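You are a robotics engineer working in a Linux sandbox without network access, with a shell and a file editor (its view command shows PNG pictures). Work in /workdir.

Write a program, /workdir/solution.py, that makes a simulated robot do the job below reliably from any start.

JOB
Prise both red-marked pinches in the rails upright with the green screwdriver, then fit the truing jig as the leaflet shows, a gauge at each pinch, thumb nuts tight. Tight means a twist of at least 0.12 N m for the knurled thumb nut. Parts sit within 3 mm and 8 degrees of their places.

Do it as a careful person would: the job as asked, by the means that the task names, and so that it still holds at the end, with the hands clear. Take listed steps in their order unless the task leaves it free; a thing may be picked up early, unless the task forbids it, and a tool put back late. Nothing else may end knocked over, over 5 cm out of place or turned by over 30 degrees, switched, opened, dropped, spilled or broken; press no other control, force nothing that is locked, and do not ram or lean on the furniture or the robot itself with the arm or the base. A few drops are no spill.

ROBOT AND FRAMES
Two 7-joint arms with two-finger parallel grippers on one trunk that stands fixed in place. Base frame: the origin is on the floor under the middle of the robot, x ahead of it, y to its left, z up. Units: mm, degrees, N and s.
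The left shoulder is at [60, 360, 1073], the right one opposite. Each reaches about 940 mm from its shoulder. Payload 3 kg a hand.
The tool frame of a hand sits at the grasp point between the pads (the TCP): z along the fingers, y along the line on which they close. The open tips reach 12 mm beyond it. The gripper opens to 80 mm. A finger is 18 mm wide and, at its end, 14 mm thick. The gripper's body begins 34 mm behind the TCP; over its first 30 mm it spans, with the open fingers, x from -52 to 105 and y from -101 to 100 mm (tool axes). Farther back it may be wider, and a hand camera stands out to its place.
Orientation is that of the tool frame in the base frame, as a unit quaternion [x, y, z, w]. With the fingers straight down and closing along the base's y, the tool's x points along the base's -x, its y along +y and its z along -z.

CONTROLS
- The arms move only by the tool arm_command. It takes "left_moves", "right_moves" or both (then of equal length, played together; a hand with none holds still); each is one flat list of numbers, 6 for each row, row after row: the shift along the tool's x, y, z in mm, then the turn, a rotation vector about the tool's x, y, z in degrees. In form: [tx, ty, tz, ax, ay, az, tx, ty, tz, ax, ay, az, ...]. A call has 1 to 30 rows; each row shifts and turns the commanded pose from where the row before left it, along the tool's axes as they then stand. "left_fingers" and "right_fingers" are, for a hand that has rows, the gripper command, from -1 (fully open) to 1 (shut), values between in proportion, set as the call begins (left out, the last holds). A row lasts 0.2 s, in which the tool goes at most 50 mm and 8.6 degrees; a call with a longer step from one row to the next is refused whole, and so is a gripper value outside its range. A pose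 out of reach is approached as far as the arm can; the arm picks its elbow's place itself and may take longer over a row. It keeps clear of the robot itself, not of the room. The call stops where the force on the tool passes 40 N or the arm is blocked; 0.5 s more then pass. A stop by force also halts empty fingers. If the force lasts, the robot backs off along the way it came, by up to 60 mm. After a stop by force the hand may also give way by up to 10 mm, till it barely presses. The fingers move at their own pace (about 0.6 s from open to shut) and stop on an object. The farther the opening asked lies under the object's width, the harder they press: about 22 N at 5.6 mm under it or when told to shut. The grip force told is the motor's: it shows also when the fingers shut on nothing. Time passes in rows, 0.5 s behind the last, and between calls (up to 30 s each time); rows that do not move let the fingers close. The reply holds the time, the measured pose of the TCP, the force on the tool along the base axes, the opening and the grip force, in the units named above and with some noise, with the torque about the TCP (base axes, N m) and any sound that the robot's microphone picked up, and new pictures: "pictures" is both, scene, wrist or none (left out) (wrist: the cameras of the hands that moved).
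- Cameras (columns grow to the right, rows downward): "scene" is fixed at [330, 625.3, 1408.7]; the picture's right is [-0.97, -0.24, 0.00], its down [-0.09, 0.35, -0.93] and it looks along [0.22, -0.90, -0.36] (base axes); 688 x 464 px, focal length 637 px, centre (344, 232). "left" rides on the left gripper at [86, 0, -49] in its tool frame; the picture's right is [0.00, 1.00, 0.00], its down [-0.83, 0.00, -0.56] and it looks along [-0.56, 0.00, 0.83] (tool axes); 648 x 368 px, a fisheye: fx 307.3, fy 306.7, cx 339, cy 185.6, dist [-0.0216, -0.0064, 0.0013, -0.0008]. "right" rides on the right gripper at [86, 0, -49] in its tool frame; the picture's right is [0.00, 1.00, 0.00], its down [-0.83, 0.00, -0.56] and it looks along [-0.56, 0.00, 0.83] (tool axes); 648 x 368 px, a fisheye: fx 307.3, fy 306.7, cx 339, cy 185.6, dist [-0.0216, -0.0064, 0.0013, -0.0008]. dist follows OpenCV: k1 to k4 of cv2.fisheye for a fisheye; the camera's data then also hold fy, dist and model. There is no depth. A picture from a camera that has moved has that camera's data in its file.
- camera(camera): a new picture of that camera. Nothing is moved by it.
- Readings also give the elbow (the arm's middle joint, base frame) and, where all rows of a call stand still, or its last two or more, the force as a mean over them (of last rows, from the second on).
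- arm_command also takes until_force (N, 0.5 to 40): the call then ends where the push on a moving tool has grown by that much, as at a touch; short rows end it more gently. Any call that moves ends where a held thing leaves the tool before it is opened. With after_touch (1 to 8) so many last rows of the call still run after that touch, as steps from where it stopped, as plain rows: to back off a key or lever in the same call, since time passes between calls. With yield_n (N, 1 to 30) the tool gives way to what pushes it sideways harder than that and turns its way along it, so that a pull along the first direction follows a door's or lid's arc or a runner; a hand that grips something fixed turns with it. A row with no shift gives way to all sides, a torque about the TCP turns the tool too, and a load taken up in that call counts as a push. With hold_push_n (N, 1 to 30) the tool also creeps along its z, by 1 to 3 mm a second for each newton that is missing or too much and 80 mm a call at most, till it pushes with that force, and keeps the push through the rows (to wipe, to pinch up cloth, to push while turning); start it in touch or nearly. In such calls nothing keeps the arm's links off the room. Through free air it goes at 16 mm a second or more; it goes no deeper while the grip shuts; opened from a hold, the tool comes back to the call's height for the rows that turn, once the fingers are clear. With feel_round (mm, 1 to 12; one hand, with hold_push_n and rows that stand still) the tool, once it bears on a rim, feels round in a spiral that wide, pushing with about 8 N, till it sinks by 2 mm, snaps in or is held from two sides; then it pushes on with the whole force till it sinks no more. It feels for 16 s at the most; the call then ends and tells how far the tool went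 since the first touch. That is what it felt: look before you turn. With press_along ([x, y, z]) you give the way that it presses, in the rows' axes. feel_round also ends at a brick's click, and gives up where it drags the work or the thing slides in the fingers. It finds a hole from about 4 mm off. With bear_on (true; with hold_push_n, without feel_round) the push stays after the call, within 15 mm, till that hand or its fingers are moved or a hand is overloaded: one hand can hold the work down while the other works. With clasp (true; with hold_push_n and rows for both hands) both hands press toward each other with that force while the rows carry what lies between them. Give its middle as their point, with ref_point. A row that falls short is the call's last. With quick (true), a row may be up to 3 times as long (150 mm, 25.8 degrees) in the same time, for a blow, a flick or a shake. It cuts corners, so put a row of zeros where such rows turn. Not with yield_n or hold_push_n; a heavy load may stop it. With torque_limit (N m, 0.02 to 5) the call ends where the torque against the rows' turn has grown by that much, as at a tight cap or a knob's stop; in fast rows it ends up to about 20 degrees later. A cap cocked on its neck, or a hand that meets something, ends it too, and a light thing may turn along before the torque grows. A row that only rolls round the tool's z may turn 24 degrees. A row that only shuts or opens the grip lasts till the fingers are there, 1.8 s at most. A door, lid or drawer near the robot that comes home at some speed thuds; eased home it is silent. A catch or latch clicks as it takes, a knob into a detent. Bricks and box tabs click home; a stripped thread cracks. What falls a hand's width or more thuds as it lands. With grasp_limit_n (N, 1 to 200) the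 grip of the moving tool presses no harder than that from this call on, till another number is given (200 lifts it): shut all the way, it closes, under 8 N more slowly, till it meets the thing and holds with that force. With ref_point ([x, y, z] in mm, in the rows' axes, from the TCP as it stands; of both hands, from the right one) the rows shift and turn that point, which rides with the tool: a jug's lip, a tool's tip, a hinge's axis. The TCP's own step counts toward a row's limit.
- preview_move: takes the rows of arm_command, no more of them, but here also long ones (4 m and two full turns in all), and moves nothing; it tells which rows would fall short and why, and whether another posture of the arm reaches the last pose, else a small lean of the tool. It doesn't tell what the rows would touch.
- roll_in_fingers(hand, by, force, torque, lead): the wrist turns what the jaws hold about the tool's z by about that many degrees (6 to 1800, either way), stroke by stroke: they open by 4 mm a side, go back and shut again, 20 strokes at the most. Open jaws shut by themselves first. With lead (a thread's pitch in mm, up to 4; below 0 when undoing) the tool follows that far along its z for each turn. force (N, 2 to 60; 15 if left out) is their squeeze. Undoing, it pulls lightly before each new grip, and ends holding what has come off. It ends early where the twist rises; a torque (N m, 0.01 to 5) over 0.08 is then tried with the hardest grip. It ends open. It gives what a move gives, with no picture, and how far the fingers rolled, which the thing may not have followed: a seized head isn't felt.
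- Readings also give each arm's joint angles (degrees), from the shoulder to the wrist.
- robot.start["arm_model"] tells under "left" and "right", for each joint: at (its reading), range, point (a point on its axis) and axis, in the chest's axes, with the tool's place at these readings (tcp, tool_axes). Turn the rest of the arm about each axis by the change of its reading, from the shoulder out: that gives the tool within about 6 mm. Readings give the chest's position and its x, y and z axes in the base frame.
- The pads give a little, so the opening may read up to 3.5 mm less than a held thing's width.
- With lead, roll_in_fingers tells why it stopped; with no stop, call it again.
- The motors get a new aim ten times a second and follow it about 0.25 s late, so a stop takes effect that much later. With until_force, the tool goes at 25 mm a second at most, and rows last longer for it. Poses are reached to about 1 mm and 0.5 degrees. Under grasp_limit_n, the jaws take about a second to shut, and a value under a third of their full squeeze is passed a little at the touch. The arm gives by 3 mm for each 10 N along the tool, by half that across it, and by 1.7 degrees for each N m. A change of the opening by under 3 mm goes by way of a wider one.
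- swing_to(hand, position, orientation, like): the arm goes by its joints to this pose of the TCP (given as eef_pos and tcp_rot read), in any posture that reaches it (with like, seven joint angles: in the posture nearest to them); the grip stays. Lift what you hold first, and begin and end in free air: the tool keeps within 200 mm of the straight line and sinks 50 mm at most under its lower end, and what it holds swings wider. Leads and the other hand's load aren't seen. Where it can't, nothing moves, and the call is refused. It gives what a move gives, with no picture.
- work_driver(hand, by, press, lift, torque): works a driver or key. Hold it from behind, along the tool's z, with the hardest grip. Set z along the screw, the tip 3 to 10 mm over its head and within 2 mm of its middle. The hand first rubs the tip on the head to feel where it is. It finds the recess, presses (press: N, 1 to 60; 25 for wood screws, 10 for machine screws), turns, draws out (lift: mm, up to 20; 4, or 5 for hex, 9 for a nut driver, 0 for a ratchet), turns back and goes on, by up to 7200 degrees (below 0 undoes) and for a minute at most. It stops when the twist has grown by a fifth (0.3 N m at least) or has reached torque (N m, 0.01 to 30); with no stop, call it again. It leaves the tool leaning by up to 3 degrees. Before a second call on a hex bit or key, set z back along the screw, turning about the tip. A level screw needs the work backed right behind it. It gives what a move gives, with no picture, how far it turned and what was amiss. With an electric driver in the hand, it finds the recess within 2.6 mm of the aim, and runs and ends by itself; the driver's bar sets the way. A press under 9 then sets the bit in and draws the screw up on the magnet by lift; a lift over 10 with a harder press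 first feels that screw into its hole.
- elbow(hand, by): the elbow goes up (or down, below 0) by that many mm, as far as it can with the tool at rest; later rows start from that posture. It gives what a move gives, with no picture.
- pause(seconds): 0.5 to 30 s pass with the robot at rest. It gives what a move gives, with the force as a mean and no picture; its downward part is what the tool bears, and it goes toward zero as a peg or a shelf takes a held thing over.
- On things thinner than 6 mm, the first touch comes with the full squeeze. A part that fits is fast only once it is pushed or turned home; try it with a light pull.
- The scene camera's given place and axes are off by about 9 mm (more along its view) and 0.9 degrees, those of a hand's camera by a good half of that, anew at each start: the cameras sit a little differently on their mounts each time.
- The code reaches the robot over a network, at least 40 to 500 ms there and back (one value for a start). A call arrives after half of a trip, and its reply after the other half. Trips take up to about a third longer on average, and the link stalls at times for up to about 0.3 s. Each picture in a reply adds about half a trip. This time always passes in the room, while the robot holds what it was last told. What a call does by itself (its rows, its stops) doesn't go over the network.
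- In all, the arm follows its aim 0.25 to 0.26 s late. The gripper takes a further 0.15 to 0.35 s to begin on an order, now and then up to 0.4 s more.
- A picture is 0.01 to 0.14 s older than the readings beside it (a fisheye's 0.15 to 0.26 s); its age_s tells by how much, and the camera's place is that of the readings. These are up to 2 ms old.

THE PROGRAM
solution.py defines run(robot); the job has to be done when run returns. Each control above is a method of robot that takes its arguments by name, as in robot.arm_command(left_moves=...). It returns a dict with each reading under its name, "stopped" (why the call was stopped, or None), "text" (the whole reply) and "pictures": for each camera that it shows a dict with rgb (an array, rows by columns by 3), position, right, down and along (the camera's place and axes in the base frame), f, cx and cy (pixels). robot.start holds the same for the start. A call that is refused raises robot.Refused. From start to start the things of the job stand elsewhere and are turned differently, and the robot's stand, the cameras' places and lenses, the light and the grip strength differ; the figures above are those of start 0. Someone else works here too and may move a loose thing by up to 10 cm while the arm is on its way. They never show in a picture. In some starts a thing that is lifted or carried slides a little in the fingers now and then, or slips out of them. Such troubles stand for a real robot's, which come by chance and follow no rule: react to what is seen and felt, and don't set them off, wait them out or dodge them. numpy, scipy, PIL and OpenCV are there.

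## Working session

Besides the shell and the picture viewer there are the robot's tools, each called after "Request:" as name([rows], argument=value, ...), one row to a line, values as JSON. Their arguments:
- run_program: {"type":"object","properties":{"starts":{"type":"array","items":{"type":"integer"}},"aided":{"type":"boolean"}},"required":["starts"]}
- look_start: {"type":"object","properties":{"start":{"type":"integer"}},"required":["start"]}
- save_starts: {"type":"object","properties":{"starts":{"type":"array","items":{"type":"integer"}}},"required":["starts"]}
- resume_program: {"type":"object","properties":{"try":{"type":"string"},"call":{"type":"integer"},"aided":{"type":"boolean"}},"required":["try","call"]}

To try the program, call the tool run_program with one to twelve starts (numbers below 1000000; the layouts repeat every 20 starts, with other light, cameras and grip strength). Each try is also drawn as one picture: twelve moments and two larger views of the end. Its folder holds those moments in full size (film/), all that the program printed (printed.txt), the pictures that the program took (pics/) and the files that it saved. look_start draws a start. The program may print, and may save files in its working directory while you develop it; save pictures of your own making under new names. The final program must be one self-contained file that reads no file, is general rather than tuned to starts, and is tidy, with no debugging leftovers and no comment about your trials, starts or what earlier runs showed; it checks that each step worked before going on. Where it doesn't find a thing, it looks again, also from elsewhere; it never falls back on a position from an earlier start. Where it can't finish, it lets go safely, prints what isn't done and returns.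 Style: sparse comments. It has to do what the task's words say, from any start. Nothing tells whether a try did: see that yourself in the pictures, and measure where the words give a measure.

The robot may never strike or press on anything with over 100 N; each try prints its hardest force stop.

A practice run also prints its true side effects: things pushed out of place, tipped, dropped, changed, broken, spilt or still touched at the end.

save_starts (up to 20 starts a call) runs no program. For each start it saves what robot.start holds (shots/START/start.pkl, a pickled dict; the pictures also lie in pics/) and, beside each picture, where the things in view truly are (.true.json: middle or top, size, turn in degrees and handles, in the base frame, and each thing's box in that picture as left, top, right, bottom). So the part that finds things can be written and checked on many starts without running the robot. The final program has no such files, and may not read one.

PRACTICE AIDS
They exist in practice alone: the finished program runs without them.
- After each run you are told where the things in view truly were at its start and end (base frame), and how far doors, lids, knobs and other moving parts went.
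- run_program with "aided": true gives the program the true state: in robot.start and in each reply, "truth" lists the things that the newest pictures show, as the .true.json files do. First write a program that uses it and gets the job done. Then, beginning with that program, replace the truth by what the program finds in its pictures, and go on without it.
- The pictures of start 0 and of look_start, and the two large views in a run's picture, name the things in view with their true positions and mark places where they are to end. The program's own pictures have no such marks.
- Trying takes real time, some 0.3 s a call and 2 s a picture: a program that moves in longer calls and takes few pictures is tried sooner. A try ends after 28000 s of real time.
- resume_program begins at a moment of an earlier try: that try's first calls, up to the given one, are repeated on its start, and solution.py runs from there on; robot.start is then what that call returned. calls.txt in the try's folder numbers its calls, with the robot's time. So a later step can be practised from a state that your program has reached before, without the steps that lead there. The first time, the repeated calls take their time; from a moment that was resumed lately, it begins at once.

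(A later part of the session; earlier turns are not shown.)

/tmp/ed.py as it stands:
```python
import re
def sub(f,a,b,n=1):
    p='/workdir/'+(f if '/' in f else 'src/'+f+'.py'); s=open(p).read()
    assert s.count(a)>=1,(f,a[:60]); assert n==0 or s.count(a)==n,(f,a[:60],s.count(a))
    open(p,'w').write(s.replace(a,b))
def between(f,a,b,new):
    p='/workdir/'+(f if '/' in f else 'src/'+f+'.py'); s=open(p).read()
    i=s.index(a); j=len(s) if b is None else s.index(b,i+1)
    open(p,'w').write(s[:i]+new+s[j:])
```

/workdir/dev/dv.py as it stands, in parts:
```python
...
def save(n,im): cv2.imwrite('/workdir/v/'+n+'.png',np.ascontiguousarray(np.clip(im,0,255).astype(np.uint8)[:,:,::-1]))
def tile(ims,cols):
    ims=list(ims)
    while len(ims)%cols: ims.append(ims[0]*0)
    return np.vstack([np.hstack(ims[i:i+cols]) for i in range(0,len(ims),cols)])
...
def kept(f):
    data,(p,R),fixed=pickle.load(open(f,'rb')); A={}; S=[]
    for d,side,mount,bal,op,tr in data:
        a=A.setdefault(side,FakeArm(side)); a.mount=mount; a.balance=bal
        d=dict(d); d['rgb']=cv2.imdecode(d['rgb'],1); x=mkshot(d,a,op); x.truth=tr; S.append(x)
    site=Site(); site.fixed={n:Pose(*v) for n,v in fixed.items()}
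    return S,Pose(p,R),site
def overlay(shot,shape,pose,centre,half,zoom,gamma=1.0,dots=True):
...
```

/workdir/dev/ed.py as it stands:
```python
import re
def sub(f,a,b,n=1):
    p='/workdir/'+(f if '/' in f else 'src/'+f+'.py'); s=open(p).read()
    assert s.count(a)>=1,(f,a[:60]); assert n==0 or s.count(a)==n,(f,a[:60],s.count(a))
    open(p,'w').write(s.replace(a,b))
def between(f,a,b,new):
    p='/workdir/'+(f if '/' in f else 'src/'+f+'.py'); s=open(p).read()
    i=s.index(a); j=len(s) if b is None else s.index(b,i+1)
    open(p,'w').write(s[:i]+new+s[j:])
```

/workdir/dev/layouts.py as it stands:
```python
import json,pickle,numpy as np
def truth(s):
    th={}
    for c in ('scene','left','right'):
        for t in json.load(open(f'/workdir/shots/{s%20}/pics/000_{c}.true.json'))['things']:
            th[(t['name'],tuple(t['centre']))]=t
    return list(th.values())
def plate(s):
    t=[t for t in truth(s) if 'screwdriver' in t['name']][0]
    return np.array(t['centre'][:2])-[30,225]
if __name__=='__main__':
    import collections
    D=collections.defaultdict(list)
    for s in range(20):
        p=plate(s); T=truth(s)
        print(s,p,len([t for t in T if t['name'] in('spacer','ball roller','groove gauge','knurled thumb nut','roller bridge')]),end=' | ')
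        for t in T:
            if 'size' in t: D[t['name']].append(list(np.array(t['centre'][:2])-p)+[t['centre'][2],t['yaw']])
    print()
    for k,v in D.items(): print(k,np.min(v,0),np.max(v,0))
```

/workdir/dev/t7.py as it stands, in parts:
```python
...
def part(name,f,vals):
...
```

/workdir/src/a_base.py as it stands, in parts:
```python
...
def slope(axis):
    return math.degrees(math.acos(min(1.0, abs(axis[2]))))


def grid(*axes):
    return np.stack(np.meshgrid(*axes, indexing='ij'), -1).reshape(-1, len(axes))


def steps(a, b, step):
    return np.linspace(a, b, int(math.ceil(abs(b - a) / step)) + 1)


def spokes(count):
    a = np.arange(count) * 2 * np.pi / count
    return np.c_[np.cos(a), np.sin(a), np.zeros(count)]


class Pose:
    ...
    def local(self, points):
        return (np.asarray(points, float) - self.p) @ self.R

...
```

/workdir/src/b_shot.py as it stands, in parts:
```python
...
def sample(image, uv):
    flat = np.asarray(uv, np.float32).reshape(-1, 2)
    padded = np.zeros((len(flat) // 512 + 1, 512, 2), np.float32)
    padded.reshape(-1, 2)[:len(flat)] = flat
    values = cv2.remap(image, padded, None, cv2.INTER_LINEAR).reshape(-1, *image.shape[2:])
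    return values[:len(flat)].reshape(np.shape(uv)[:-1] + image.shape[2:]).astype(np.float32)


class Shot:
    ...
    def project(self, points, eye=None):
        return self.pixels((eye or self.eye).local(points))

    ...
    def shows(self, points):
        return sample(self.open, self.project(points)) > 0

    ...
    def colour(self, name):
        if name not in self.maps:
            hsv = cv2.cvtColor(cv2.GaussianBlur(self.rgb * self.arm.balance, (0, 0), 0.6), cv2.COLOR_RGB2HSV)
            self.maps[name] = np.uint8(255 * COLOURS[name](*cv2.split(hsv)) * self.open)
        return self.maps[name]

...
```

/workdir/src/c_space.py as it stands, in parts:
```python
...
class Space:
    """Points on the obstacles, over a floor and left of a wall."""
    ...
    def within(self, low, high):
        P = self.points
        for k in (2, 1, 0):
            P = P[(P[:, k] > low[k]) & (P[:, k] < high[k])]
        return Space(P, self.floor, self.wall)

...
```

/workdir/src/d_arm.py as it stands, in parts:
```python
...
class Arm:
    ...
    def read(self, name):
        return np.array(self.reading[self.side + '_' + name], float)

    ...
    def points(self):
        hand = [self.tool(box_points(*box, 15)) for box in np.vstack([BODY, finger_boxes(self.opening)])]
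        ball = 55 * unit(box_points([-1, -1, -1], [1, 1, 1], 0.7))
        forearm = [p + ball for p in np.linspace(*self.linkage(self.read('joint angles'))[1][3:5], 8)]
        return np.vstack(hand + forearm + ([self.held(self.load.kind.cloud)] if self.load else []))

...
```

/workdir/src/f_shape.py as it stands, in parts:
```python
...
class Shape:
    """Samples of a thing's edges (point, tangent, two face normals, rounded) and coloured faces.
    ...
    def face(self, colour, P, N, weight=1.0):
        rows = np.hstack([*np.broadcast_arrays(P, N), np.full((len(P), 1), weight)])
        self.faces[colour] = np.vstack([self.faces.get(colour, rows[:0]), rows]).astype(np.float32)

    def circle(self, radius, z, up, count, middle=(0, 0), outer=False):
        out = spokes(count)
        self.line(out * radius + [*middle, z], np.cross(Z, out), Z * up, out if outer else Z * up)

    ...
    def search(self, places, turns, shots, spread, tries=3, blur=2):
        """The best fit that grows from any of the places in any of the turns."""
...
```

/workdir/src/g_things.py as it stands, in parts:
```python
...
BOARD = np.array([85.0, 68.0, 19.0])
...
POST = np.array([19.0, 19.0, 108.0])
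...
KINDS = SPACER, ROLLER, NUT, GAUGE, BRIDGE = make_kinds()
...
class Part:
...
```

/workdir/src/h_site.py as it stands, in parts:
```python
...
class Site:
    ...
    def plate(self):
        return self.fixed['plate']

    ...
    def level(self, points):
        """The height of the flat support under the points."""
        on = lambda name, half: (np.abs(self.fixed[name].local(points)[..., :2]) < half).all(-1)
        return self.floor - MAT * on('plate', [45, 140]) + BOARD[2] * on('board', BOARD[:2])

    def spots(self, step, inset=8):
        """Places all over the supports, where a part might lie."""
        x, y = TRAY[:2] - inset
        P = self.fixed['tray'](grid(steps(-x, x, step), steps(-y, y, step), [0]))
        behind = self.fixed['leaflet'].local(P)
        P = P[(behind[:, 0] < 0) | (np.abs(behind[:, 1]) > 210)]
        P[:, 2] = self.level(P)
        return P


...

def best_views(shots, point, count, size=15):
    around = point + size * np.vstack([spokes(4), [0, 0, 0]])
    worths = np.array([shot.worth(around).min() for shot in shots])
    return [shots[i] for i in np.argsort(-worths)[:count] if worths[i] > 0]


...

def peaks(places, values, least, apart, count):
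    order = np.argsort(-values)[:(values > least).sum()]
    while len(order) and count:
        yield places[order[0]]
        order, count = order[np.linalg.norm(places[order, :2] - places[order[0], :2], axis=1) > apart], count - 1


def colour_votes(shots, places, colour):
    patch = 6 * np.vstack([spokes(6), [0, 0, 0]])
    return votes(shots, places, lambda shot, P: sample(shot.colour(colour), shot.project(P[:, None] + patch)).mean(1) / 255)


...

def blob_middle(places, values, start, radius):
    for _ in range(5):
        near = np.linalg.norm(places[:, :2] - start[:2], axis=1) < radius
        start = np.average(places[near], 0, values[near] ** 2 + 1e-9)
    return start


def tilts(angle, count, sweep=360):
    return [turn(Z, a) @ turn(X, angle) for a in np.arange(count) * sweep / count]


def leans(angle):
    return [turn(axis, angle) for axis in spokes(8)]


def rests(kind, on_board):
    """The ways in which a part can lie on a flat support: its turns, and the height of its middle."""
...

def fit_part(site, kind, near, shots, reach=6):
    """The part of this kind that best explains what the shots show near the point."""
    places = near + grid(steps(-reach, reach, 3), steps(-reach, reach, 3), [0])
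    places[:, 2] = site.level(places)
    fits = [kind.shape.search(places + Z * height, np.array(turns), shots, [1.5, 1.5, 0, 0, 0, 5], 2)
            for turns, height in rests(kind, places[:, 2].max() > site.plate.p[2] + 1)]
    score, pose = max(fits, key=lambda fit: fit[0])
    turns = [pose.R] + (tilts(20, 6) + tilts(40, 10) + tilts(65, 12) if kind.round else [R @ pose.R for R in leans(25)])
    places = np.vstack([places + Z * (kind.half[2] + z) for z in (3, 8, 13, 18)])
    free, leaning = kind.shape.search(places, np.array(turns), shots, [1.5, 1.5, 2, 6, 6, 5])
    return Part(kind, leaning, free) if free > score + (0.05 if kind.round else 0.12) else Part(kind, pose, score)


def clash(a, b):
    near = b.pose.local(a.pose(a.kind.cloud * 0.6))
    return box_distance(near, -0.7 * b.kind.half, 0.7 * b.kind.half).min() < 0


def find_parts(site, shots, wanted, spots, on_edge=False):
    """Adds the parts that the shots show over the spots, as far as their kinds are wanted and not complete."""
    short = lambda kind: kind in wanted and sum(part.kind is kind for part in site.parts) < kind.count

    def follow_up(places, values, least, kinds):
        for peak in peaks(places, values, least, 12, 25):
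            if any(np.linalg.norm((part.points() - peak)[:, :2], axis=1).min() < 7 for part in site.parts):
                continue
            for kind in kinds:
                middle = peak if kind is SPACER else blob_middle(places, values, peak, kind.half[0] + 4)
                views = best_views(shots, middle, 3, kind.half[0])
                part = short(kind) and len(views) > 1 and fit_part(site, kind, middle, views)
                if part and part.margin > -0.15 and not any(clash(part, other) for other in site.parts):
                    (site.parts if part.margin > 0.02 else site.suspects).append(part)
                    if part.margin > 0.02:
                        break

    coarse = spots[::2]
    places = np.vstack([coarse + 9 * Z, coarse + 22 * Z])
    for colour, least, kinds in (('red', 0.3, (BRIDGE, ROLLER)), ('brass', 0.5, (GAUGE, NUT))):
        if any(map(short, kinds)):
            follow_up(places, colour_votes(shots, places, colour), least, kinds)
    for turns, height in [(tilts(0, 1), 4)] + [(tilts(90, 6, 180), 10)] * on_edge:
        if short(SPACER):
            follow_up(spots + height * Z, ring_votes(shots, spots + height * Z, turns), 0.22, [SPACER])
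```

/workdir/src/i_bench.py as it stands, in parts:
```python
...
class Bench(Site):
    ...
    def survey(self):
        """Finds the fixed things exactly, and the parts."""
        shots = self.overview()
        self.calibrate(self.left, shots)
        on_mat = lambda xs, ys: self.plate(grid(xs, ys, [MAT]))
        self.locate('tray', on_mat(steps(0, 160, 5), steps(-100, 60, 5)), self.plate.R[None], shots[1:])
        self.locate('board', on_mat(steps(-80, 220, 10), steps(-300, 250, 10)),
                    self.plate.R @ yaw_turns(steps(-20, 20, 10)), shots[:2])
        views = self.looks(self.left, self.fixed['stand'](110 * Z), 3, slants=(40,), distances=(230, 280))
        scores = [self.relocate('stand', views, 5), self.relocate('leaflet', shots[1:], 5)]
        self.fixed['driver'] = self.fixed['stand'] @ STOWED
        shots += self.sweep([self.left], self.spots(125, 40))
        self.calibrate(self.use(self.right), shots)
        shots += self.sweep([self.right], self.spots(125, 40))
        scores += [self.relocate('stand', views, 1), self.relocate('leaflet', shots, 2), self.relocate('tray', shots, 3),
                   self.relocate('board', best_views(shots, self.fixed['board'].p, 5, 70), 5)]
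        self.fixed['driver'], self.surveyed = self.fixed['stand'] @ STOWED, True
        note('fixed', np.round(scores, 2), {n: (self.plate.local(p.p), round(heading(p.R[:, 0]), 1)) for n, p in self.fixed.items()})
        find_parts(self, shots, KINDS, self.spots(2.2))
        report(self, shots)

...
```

```bash
cd /workdir; grep -v "elbow" runs/018_start46/log.txt | grep -B22 "sits bridge" | cut -c1-140 | grep -v "no route\|hover"; ls data/r018/46 | head -12 | tr '\n' ' '; cat > dev/t25.py <<'E'
exec(open('/workdir/dev/dv.py').read())
fs=sorted(glob.glob('/workdir/data/r018/46/load*.pkl'))
ims=[]
for f in fs[-26:-24]+fs[-1:]:
    S,pose,site=kept(f); print(f,site.plate.local(pose.p))
    ims+=[np.rot90(overlay(s,NUT.shape,pose,pose.p-25*Z,70,3,.7,False),2) for s in S]
save('a',tile(ims,3)[:840])
E
python3 dev/t25.py; grep -h "  roll" runs/018_start4[01258]/log.txt | cut -c1-100
```

```text
1012 inspect spacer right [  82.9 -262.9   -8. ] 0 0.46 TRUE[ 0.2  0.1 -0. ] t0
1012   grasp right 1.0 [  0.   0.   0. 180.] [0.  0.  9.5] 32.0 True
1032   picked -0.3 False 19.2 [0.  0.  9.3]
1037   load 0.2 [ 1.3  0.  -0. ] TRUE[ 0.4 -0.3  0.1] t0
1048   down -0.0 of 28.0 [-0.   0.7]
1058   sits spacer 0.38 [0.1 0.2 0.5] 2.3 TRUE[-0.2 -0.1 -0.5] t0
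1067 inspect spacer right [ -92.  -341.4   -8. ] 0 0.49 TRUE[ 0.1 -0.5 -0. ] t0
1067   grasp right 4.4 [ 0.  0.  0. 90.] [ 2.5 -0.   9.5] 32.0 True
1087   picked 0.5 False 17.7 [ 1.8  0.  10.2]
1093   load 0.19 [ 1.3 -0.  -0. ] TRUE[-0.   0.3  0.6] t0
1103   down 8.2 of 28.0 [-1.  -0.7]
1106   feel -0.1 [-0.8  0.2]
1116   sits spacer 0.42 [-0.6 -0.5  0.4] 0.5 TRUE[ 0.6  0.7 -0.4] t0
1123 inspect bridge right [-63.2 227.2  -7.5] 0 0.81 TRUE[ 0.  -0.1 -0.5] t0
1123   grasp right 2.5 [ 0.   0.   0.  35.8] [-9.  -0.   9.5] 36.0 True
1147   picked 0.5 False 23.5 [-8.7  0.  10.1]
1151   load 0.38 [ 1. -0. -0.] TRUE[ 0.2  0.6 -0.1] t0
1157   down 11.6 of 20.0 [ 0.3 -0.2]
1162   feel 0.5 [-0.5 -0.1]
1172   sits bridge 0.45 [-0.4 -0.2  1.2] 4.1 TRUE[ 0.3  0.3 -0.7] t3
driver001.pkl driver002.pkl load003.pkl load004.pkl load005.pkl load006.pkl load007.pkl load008.pkl load009.pkl load010.pkl load011.pkl load012.pkl /workdir/data/r018/46/load005.pkl [22.18 -0.64 68.6 ]
/workdir/data/r018/46/load006.pkl [-20.93   0.24  71.81]
/workdir/data/r018/46/load030.pkl [-22.67  -0.05  69.85]
 132     roller [-25.6 -50.    7. ] 5 0.64 TRUE[-0.5 -0.1 -0.1] t5 
 132     roller [ -38.4 -148.9    1.2] 33 0.41 TRUE[ 0.2 -0.2 -0.4] t29 
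1348   roll [ 567.3   -0.1 1029.2] None 1110.0
1348   roll [ 567.3   -0.2 1026.1] None 900.0
1348   roll [ 568.3   -2.  1024.4] None 900.0
1348   roll [ 566.8    0.4 1023.8] None 900.0
1348   roll [ 566.7    0.1 1024. ] the twist at the wrist rose to the torque asked for 473.0
 123     roller [  47.4 -334.    -1.5] 16 0.57 TRUE[-0.4 -0.3 -0.2] t17 
 123     roller [-137.4 -286.6    7.5] 17 0.47 TRUE[-0.6 -0.6  0.8] t18 
1009   roll [ 517.2   -0.3 1026.8] None 970.0
1009   roll [ 516.8    0.2 1023.7] None 900.0
1009   roll [ 517.1   -0.2 1022.4] the twist at the wrist rose to the torque asked for 427.0
1221   roll [ 562.8   -0.4 1026.6] None 1110.0
1221   roll [ 562.9   -0.2 1024.7] None 900.0
1221   roll [ 562.9   -0.2 1024.2] the twist at the wrist rose to the torque asked for 364.0
 132     roller [-87.9  34.3  -6.5] 0 0.72 TRUE[ 0.2 -0.  -0.5] t0 
 132     roller [30.6 69.8  5.5] 0 0.7 TRUE[ 0.8  0.3 -0.5] t0 
1579   roll [ 566.9  -99.6 1027. ] None 1000.0
1579   roll [ 567.3 -100.5 1023.1] None 900.0
1579   roll [ 567.1 -100.2 1021.5] the twist at the wrist rose to the torque asked for 416.0
1795   roll [ 612.9  -99.7 1029.7] None 940.0
1795   roll [ 612.8  -99.6 1026.3] None 900.0
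1795   roll [ 613.  -100.2 1024.5] the twist at the wrist rose to the torque asked for 598.0
 145     roller [-134.6 -319.2    1. ] 27 0.5 TRUE[-0.2  0.3 -1. ] t26 
 145     roller [-118.2 -122.7   -6.5] 0 0.65 TRUE[ 0.3 -0.2 -0.5] t0 
1166   roll [ 567.3   -0.4 1026.6] None 1140.0
1166   roll [ 567.     0.1 1023.1] None 900.0
1166   roll [ 566.7   -0.1 1022.4] the twist at the wrist rose to the torque asked for 293.0
1404   roll [ 613.    -0.3 1024.5] None 1120.0
1404   roll [ 613.3   -0.6 1021.2] None 900.0
1404   roll [ 612.5   -0.7 1021.1] the twist at the wrist rose to the torque asked for 397.0
 122     roller [  63.3 -143.    -6.5] 0 0.54 TRUE[-0.1 -0.1 -0.4] t0 
 122     roller [-82.1  41.   -6.5] 0 0.67 TRUE[ 0.  -0.3 -0.4] t0 
1064   roll [ 516.9   -0.2 1028.1] None 960.0
1064   roll [ 517.     0.2 1024. ] None 900.0
1064   roll [ 517.4    0.4 1022.7] the twist at the wrist rose to the torque asked for 417.0
1271   roll [ 562.9    0.2 1026.6] None 990.0
1271   roll [ 562.7    0.  1023.8] None 900.0
1271   roll [ 562.7    0.4 1022.9] None 900.0
1271   roll [ 562.3   -0.7 1021.9] None 857.0
1271   roll [ 562.6    0.6 1022. ] the twist at the wrist rose to the torque asked for 181.0
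```

View /workdir/v/a.png

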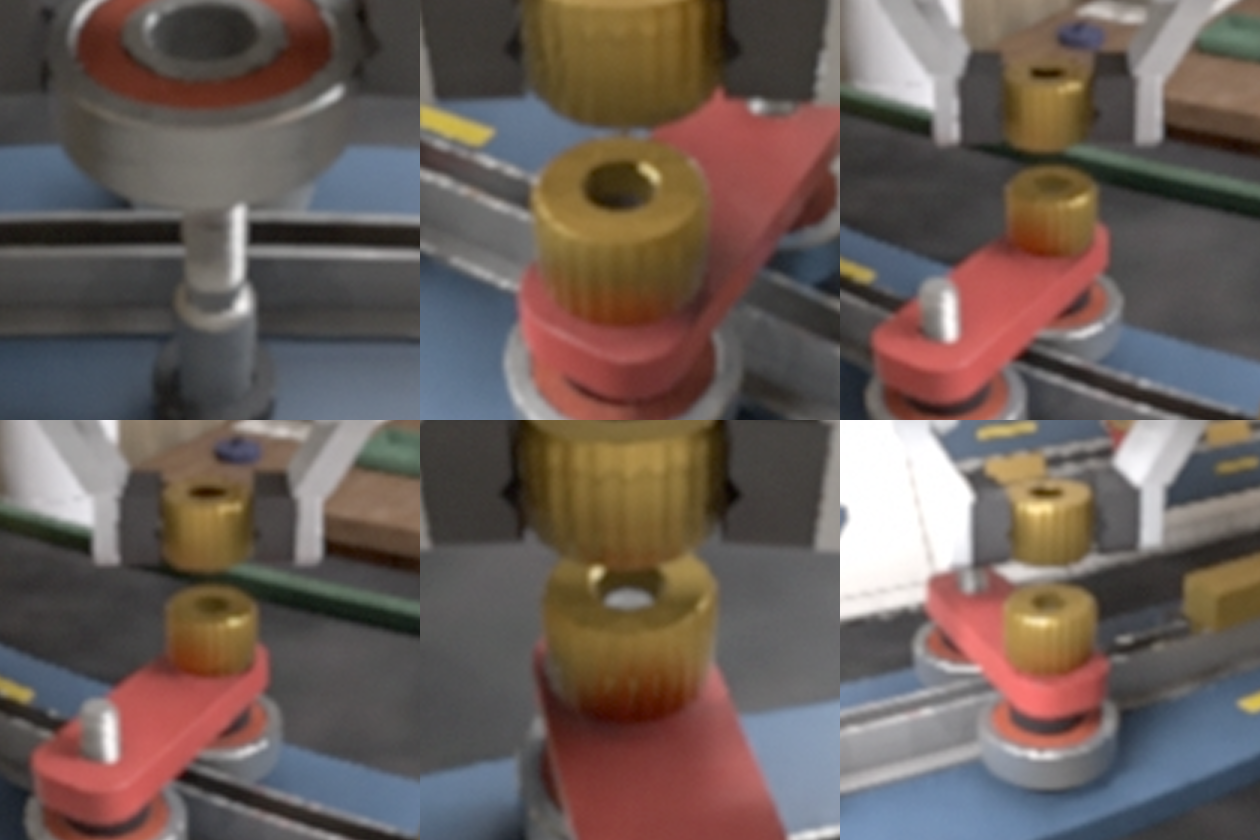

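```bash
cd /workdir; for s in 40 41 42 45 46 48 49; do echo "-- $s"; grep -B1 -A1 -E '!!| search |forget' runs/018_start$s/log.txt | grep -v "^--" | grep -v elbow | cut -c1-165 | head -$([ $s = 42 ] && echo 26 || echo 7); done | sed 's/the commanded pose is now the measured one//; s/array//g; s/  */ /g'
```

```text
-- 40
1312 inspect thumb nut right [-120.4 -234.4 -1. ] 90 0.02 TRUE[ 0.1 0.4 -0.1] t90
1312 forget 
1319 inspect thumb nut right [ -43.2 -337.8 -4.5] 0 0.44 TRUE[-0.3 -0.2 -0.6] t0
1675 sits thumb nut 0.32 [ 0.1 -0.3 0.7] 3.9 TRUE[-0.2 0.2 -0.3] t0
1685 search thumb nut 0 3 [(([-119.7, -234.1, -1. ]), 0.04)] 
1696 inspect thumb nut right [-119.6 -233.8 -0.4] 83 0.17 TRUE[-0.8 -0.2 -0.7] t90
-- 41
 842 hover 0.86 [0.2 0.2 0. ]
 852 !! right stopped in row 8 (right hand): the held thing left the tool; [ 440.4 110.7 1018.7]
 852 picked -0.1 False 0.2 [ 0.5 -0. 9.5]
 852 lost it
 868 search bridge 0 3 [(([-104.5, 110.7, -7.5]), 0.71)] 
 874 inspect bridge left [-104.4 110.2 -7.5] 0 0.63 TRUE[ 0.5 -0.5 -0.2] t0
-- 42
 60 !! left stopped in row 5 (left hand): the arm was blocked; [ 762.3 213.2 1078.6]
 966 search spacer 1000 27 [(([ 29.1, -148.1, 1.9]), 0.43)] 
 991 inspect spacer right [ 34.2 -146.2 -6.3] 70 0.35 TRUE[-11.2 146.3 10.3] t0
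 991 forget 
1000 search spacer 0 3 [(([ 19.6, -149.9, 3.2]), 0.32), (([ 29.5, -150.5, 6.3]), 0.3), (([ 19.1, -149.9, 3.3]), 0.32), (([ 0.6, -11
1019 inspect spacer right [ 29.7 -146.7 -1.7] 82 0.31 TRUE[ -6.7 146.8 5.7] t0
1019 forget 
1029 inspect spacer right [ 36.1 -150.8 -2. ] 90 0.25 TRUE[-13.1 150.9 6. ] t0
1029 forget 
1043 inspect spacer right [ 54.7 -58.5 -1.1] 76 0.38 TRUE[-31.5 58.5 5.1] t0
1061 inspect spacer right [ 52.1 -60.5 6.4] 65 0.28 TRUE[-29. 60.6 -2.3] t0
1061 forget 
1164 search spacer 1000 27 [(([ 35. , -144.4, -8.4]), 0.45)] 
1192 inspect spacer right [ 33. -150.6 -2. ] 90 0.23 TRUE[-10. 150.7 6. ] t0
1192 forget 
1205 search spacer 0 3 [(([ 53.2, -59.3, -3.6]), 0.42), (([ 12.3, -91.6, 9.7]), 0.33)] 
1225 inspect spacer right [ 54.7 -58.6 -0.3] 76 0.37 TRUE[-31.5 58.7 4.3] t0
1263 inspect spacer right [ 55.7 -58.8 -3.2] 68 0.32 TRUE[-32.5 58.8 7.2] t0
1263 forget 
1274 inspect spacer right [ 12.4 -89.3 6.7] 64 0.14 TRUE[10.7 89.4 -2.7] t0
1274 forget 
1380 search spacer 1000 27 [(([ 31.5, -148.9, 2.3]), 0.43), (([ 7.6, -339.6, -8. ]), 0.3)] 
1410 inspect spacer right [ 24.3 -150.6 -1.1] 74 0.33 TRUE[ -1.3 150.7 5.1] t0
1410 forget 
1419 search spacer 0 3 [(([ 7.6, -339.6, -8. ]), 0.3), (([ -1.6, -42. , 4.7]), 0.24), (([ 30.4, -147.6, 5.6]), 0.33), (([ 15.9, -97.5, 
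1436 inspect spacer right [ 7.7 -339.4 -8. ] 0 0.48 TRUE[ 0.1 -0.5 0. ] t0
-- 45
-- 46
 110 calibrate right True [440. -0.2 972.8] -0.03168809519591232 [-2.9 -1.4 1. 0.1 0.4 -0.7]
 136 !! right stopped in row 10 (right hand): the arm was blocked; [ 411.4 -301.6 1090.7]
 541 down 26.5 of 47.0 [ 0.4 -0.4]
 554 !! right stopped in row 10 (right hand): the force on the tool passed its limit at 40 N (the readings are from after th [418.1 0.3 985.9]
 554 feel 0.5 [-0.2 0.5]
 667 down 27.1 of 47.0 [-0.2 -1.1]
 672 !! left stopped in row 10 (left hand): the force on the tool passed its limit at 40 N (the readings are from after the [462. -0.5 985.9]
-- 48
-- 49
 650 inspect roller right [-107.2 50.5 -15.1] 80 -0.1 TRUE[20.8 -0.8 8. ] t0
 650 forget 
 657 inspect roller right [-109.6 -92.7 -6.5] 0 0.63 TRUE[-0.5 -0.5 -0.6] t0
 698 sits roller 0.38 [-0. -0.1 0.5] 0.4 TRUE[-0.2 -0. -1.1] t0
 711 search roller 0 3 [(([-86.5, 50.4, -6.5]), 0.51), (([-7.4, 85.4, 5.4]), 0.22)] 
 730 inspect roller left [-86.2 51. -6.5] 0 0.61 TRUE[-0.1 -1.3 -0.6] t0
```

```bash
cd /workdir; cat > /tmp/e2.py <<'E'
exec(open('/workdir/dev/ed.py').read())
sub('h_site','''    def spots(self, step''','''    def worth(self, shot, points):
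        """The worth of a view, unless the plate, the board or the stand hides the points or comes close to it."""
        worth = shot.worth(points)
        for name, half in (('plate', [45, 140, 8]), ('board', BOARD + 8 * Z), ('stand', POST)):
            a, b = self.fixed[name].local(points), self.fixed[name].local(shot.eye.p)
            t = (np.outer([-1, 1], half)[:, None] - a) / (b - a + 1e-9)
            enters, leaves = t.min(0).max(1), t.max(0).min(1)
            worth[(0 < enters) & (enters < leaves)] *= 0.1
        return worth

    def misfit(self, part):
        """How far the part's body would reach into its support, or hover over everything."""
        body = part.kind.cloud[(np.abs(part.kind.cloud) <= part.kind.half + 0.01).all(1)]
        inner = part.pose(body * (1 - 2 / part.kind.half))
        others = Space(self.points(part), 0, 0).within(part.pose.p - 50, part.pose.p + 50).points
        gap = min((part.points()[:, 2] - self.level(part.points())).min(), cKDTree(others).query(part.points())[0].min())
        return max(0, (self.level(inner) - inner[:, 2]).max(), gap - 2)

    def spots(self, step''')
between('h_site','def best_views','def peaks','''def best_views(site, shots, point, count, size=15):
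    worths = np.array([site.worth(shot, point[None])[0] * shot.shows(point + size * spokes(4)).all() for shot in shots])
    return [shots[i] for i in np.argsort(-worths)[:count] if worths[i] > 0]


def votes(site, shots, places, measure):
    """The mean of measure(shot, places) over the shots, each by its worth."""
    total, weight = np.zeros(len(places)), np.full(len(places), 0.2)
    for shot in shots:
        worth = site.worth(shot, places)
        seen = worth > 0.1
        if seen.any():
            total[seen] += worth[seen] * measure(shot, places[seen])
            weight[seen] += worth[seen]
    return total / weight


''')
between('h_site','def colour_votes','def blob_middle','''def colour_votes(site, shots, places, colour):
    patch = 6 * np.vstack([spokes(6), [0, 0, 0]])
    share = lambda shot, P: sample(shot.colour(colour), shot.project(P[:, None] + patch)).mean(1) / 255
    return votes(site, shots, places, share)


def ring_votes(site, shots, places, turns):
    probe = Shape()
    for radius, up, count in ((10, 1, 12), (6, 1, 8), (10, -1, 12), (6, -1, 8)):
        probe.circle(radius, 4 * up, up, count)
        probe.face('black', spokes(2) * 8 + 4 * up * Z, Z * up)
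    return np.max([votes(site, shots, places, lambda shot, P: probe.score(P, np.tile(R, (len(P), 1, 1)), [shot], 1))
                   for R in turns], 0)


''')
between('h_site','def fit_part','def clash','''def fit_part(site, kind, near, shots, reach=6):
    """The part of this kind that best explains what the shots show near the point."""
    places = near + grid(steps(-reach, reach, 3), steps(-reach, reach, 3), [0])
    places[:, 2] = site.level(places)

    def best(places, turns, spread, tries):
        score, pose = kind.shape.search(places, np.array(turns), shots, spread, tries)
        return Part(kind, pose, score - 0.04 * min(8, site.misfit(Part(kind, pose))))

    resting = max((best(places + Z * height, turns, [1.5, 1.5, 0, 0, 0, 5], 2)
                   for turns, height in rests(kind, places[:, 2].max() > site.plate.p[2] + 1)), key=lambda part: part.margin)
    turns = tilts(20, 6) + tilts(40, 10) + tilts(65, 12) if kind.round else [R @ resting.pose.R for R in leans(25)]
    leaning = best(np.vstack([places + Z * (kind.half[2] + z) for z in (3, 8, 13, 18)]), [resting.pose.R] + turns, [1.5, 1.5, 2, 6, 6, 5], 3)
    return leaning if leaning.margin > resting.margin + (0.05 if kind.round else 0.12) else resting


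''')
sub('h_site','views = best_views(shots, middle','views = best_views(site, shots, middle')
sub('h_site','colour_votes(shots, places, colour), least','colour_votes(site, shots, places, colour), least')
sub('h_site','ring_votes(shots, spots + height * Z, turns), 0.22','ring_votes(site, shots, spots + height * Z, turns), 0.18')
sub('i_bench',"best_views(shots, self.fixed['board'].p, 5, 70)","best_views(self, shots, self.fixed['board'](BOARD[2] * Z), 5, 70)")
E
python3 /tmp/e2.py; cat > dev/t26.py <<'E'
exec(open('/workdir/dev/dv.py').read())
NAMES = {'spacer': SPACER, 'ball roller': ROLLER, 'knurled thumb nut': NUT, 'groove gauge': GAUGE, 'roller bridge': BRIDGE}
def rate(p,S):
    T=[t for s in S for t in s.truth if NAMES.get(t['name']) is p.kind]
    c=p.pose([0,0,-6.5] if p.kind is GAUGE else [0,0,0]); return min([np.linalg.norm(c-t['centre']) for t in T]+[99])
if __name__=='__main__':
  for f in sys.argv[1:]:
    S,plate,site=kept(f); t=time.time()
    find_parts(site,S,KINDS,site.spots(2.2),'edge' in f)
    d=lambda p:'%s%.2f/%d(%.0f)'%(p.kind.name[0],p.score,slope(p.pose.R[:,2]),rate(p,S))
    print(f[-17:],len(site.parts),'%.0fs'%(time.time()-t),*map(d,site.parts),'| ?',*map(d,site.suspects))
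E
OMP_NUM_THREADS=1 python3 dev/t26.py data/r016/survey001.pkl data/r018/4[23]/survey*.pkl & OMP_NUM_THREADS=1 python3 dev/t26.py data/r018/4[47]/survey*.pkl; wait
```

```text
/44/survey001.pkl 11 14s b0.77/0(1) r0.61/0(1) r0.62/0(1) g0.38/0(1) t0.41/0(1) t0.38/0(1) g0.37/0(1) s0.50/0(0) s0.64/0(0) s0.53/0(0) s0.43/0(0) | ?
/47/survey001.pkl 11 13s b0.77/0(1) r0.67/0(1) r0.60/0(1) t0.43/0(1) g0.44/0(1) g0.43/0(1) t0.43/79(2) s0.52/0(1) s0.60/0(0) s0.32/0(1) s0.45/0(1) | ?
016/survey001.pkl 11 15s b0.79/0(1) r0.64/0(1) r0.70/0(1) t0.41/0(1) g0.46/0(0) t0.39/0(1) g0.35/0(1) s0.59/0(1) s0.56/0(1) s0.64/0(0) s0.47/0(1) | ?
/42/survey001.pkl 9 16s b0.69/0(1) r0.71/0(1) r0.70/0(1) g0.45/0(1) t0.49/0(1) t0.46/0(1) s0.64/0(0) s0.56/0(0) s0.62/0(0) | ? g0.15/0(1) g0.15/0(1) g0.15/0(1) s0.26/0(0)
/43/survey001.pkl 10 12s b0.67/0(0) r0.67/5(1) r0.58/0(1) g0.40/0(1) g0.36/0(1) t0.47/0(1) t0.36/0(1) s0.63/0(0) s0.59/0(1) s0.59/0(0) | ? s0.19/0(0)
```

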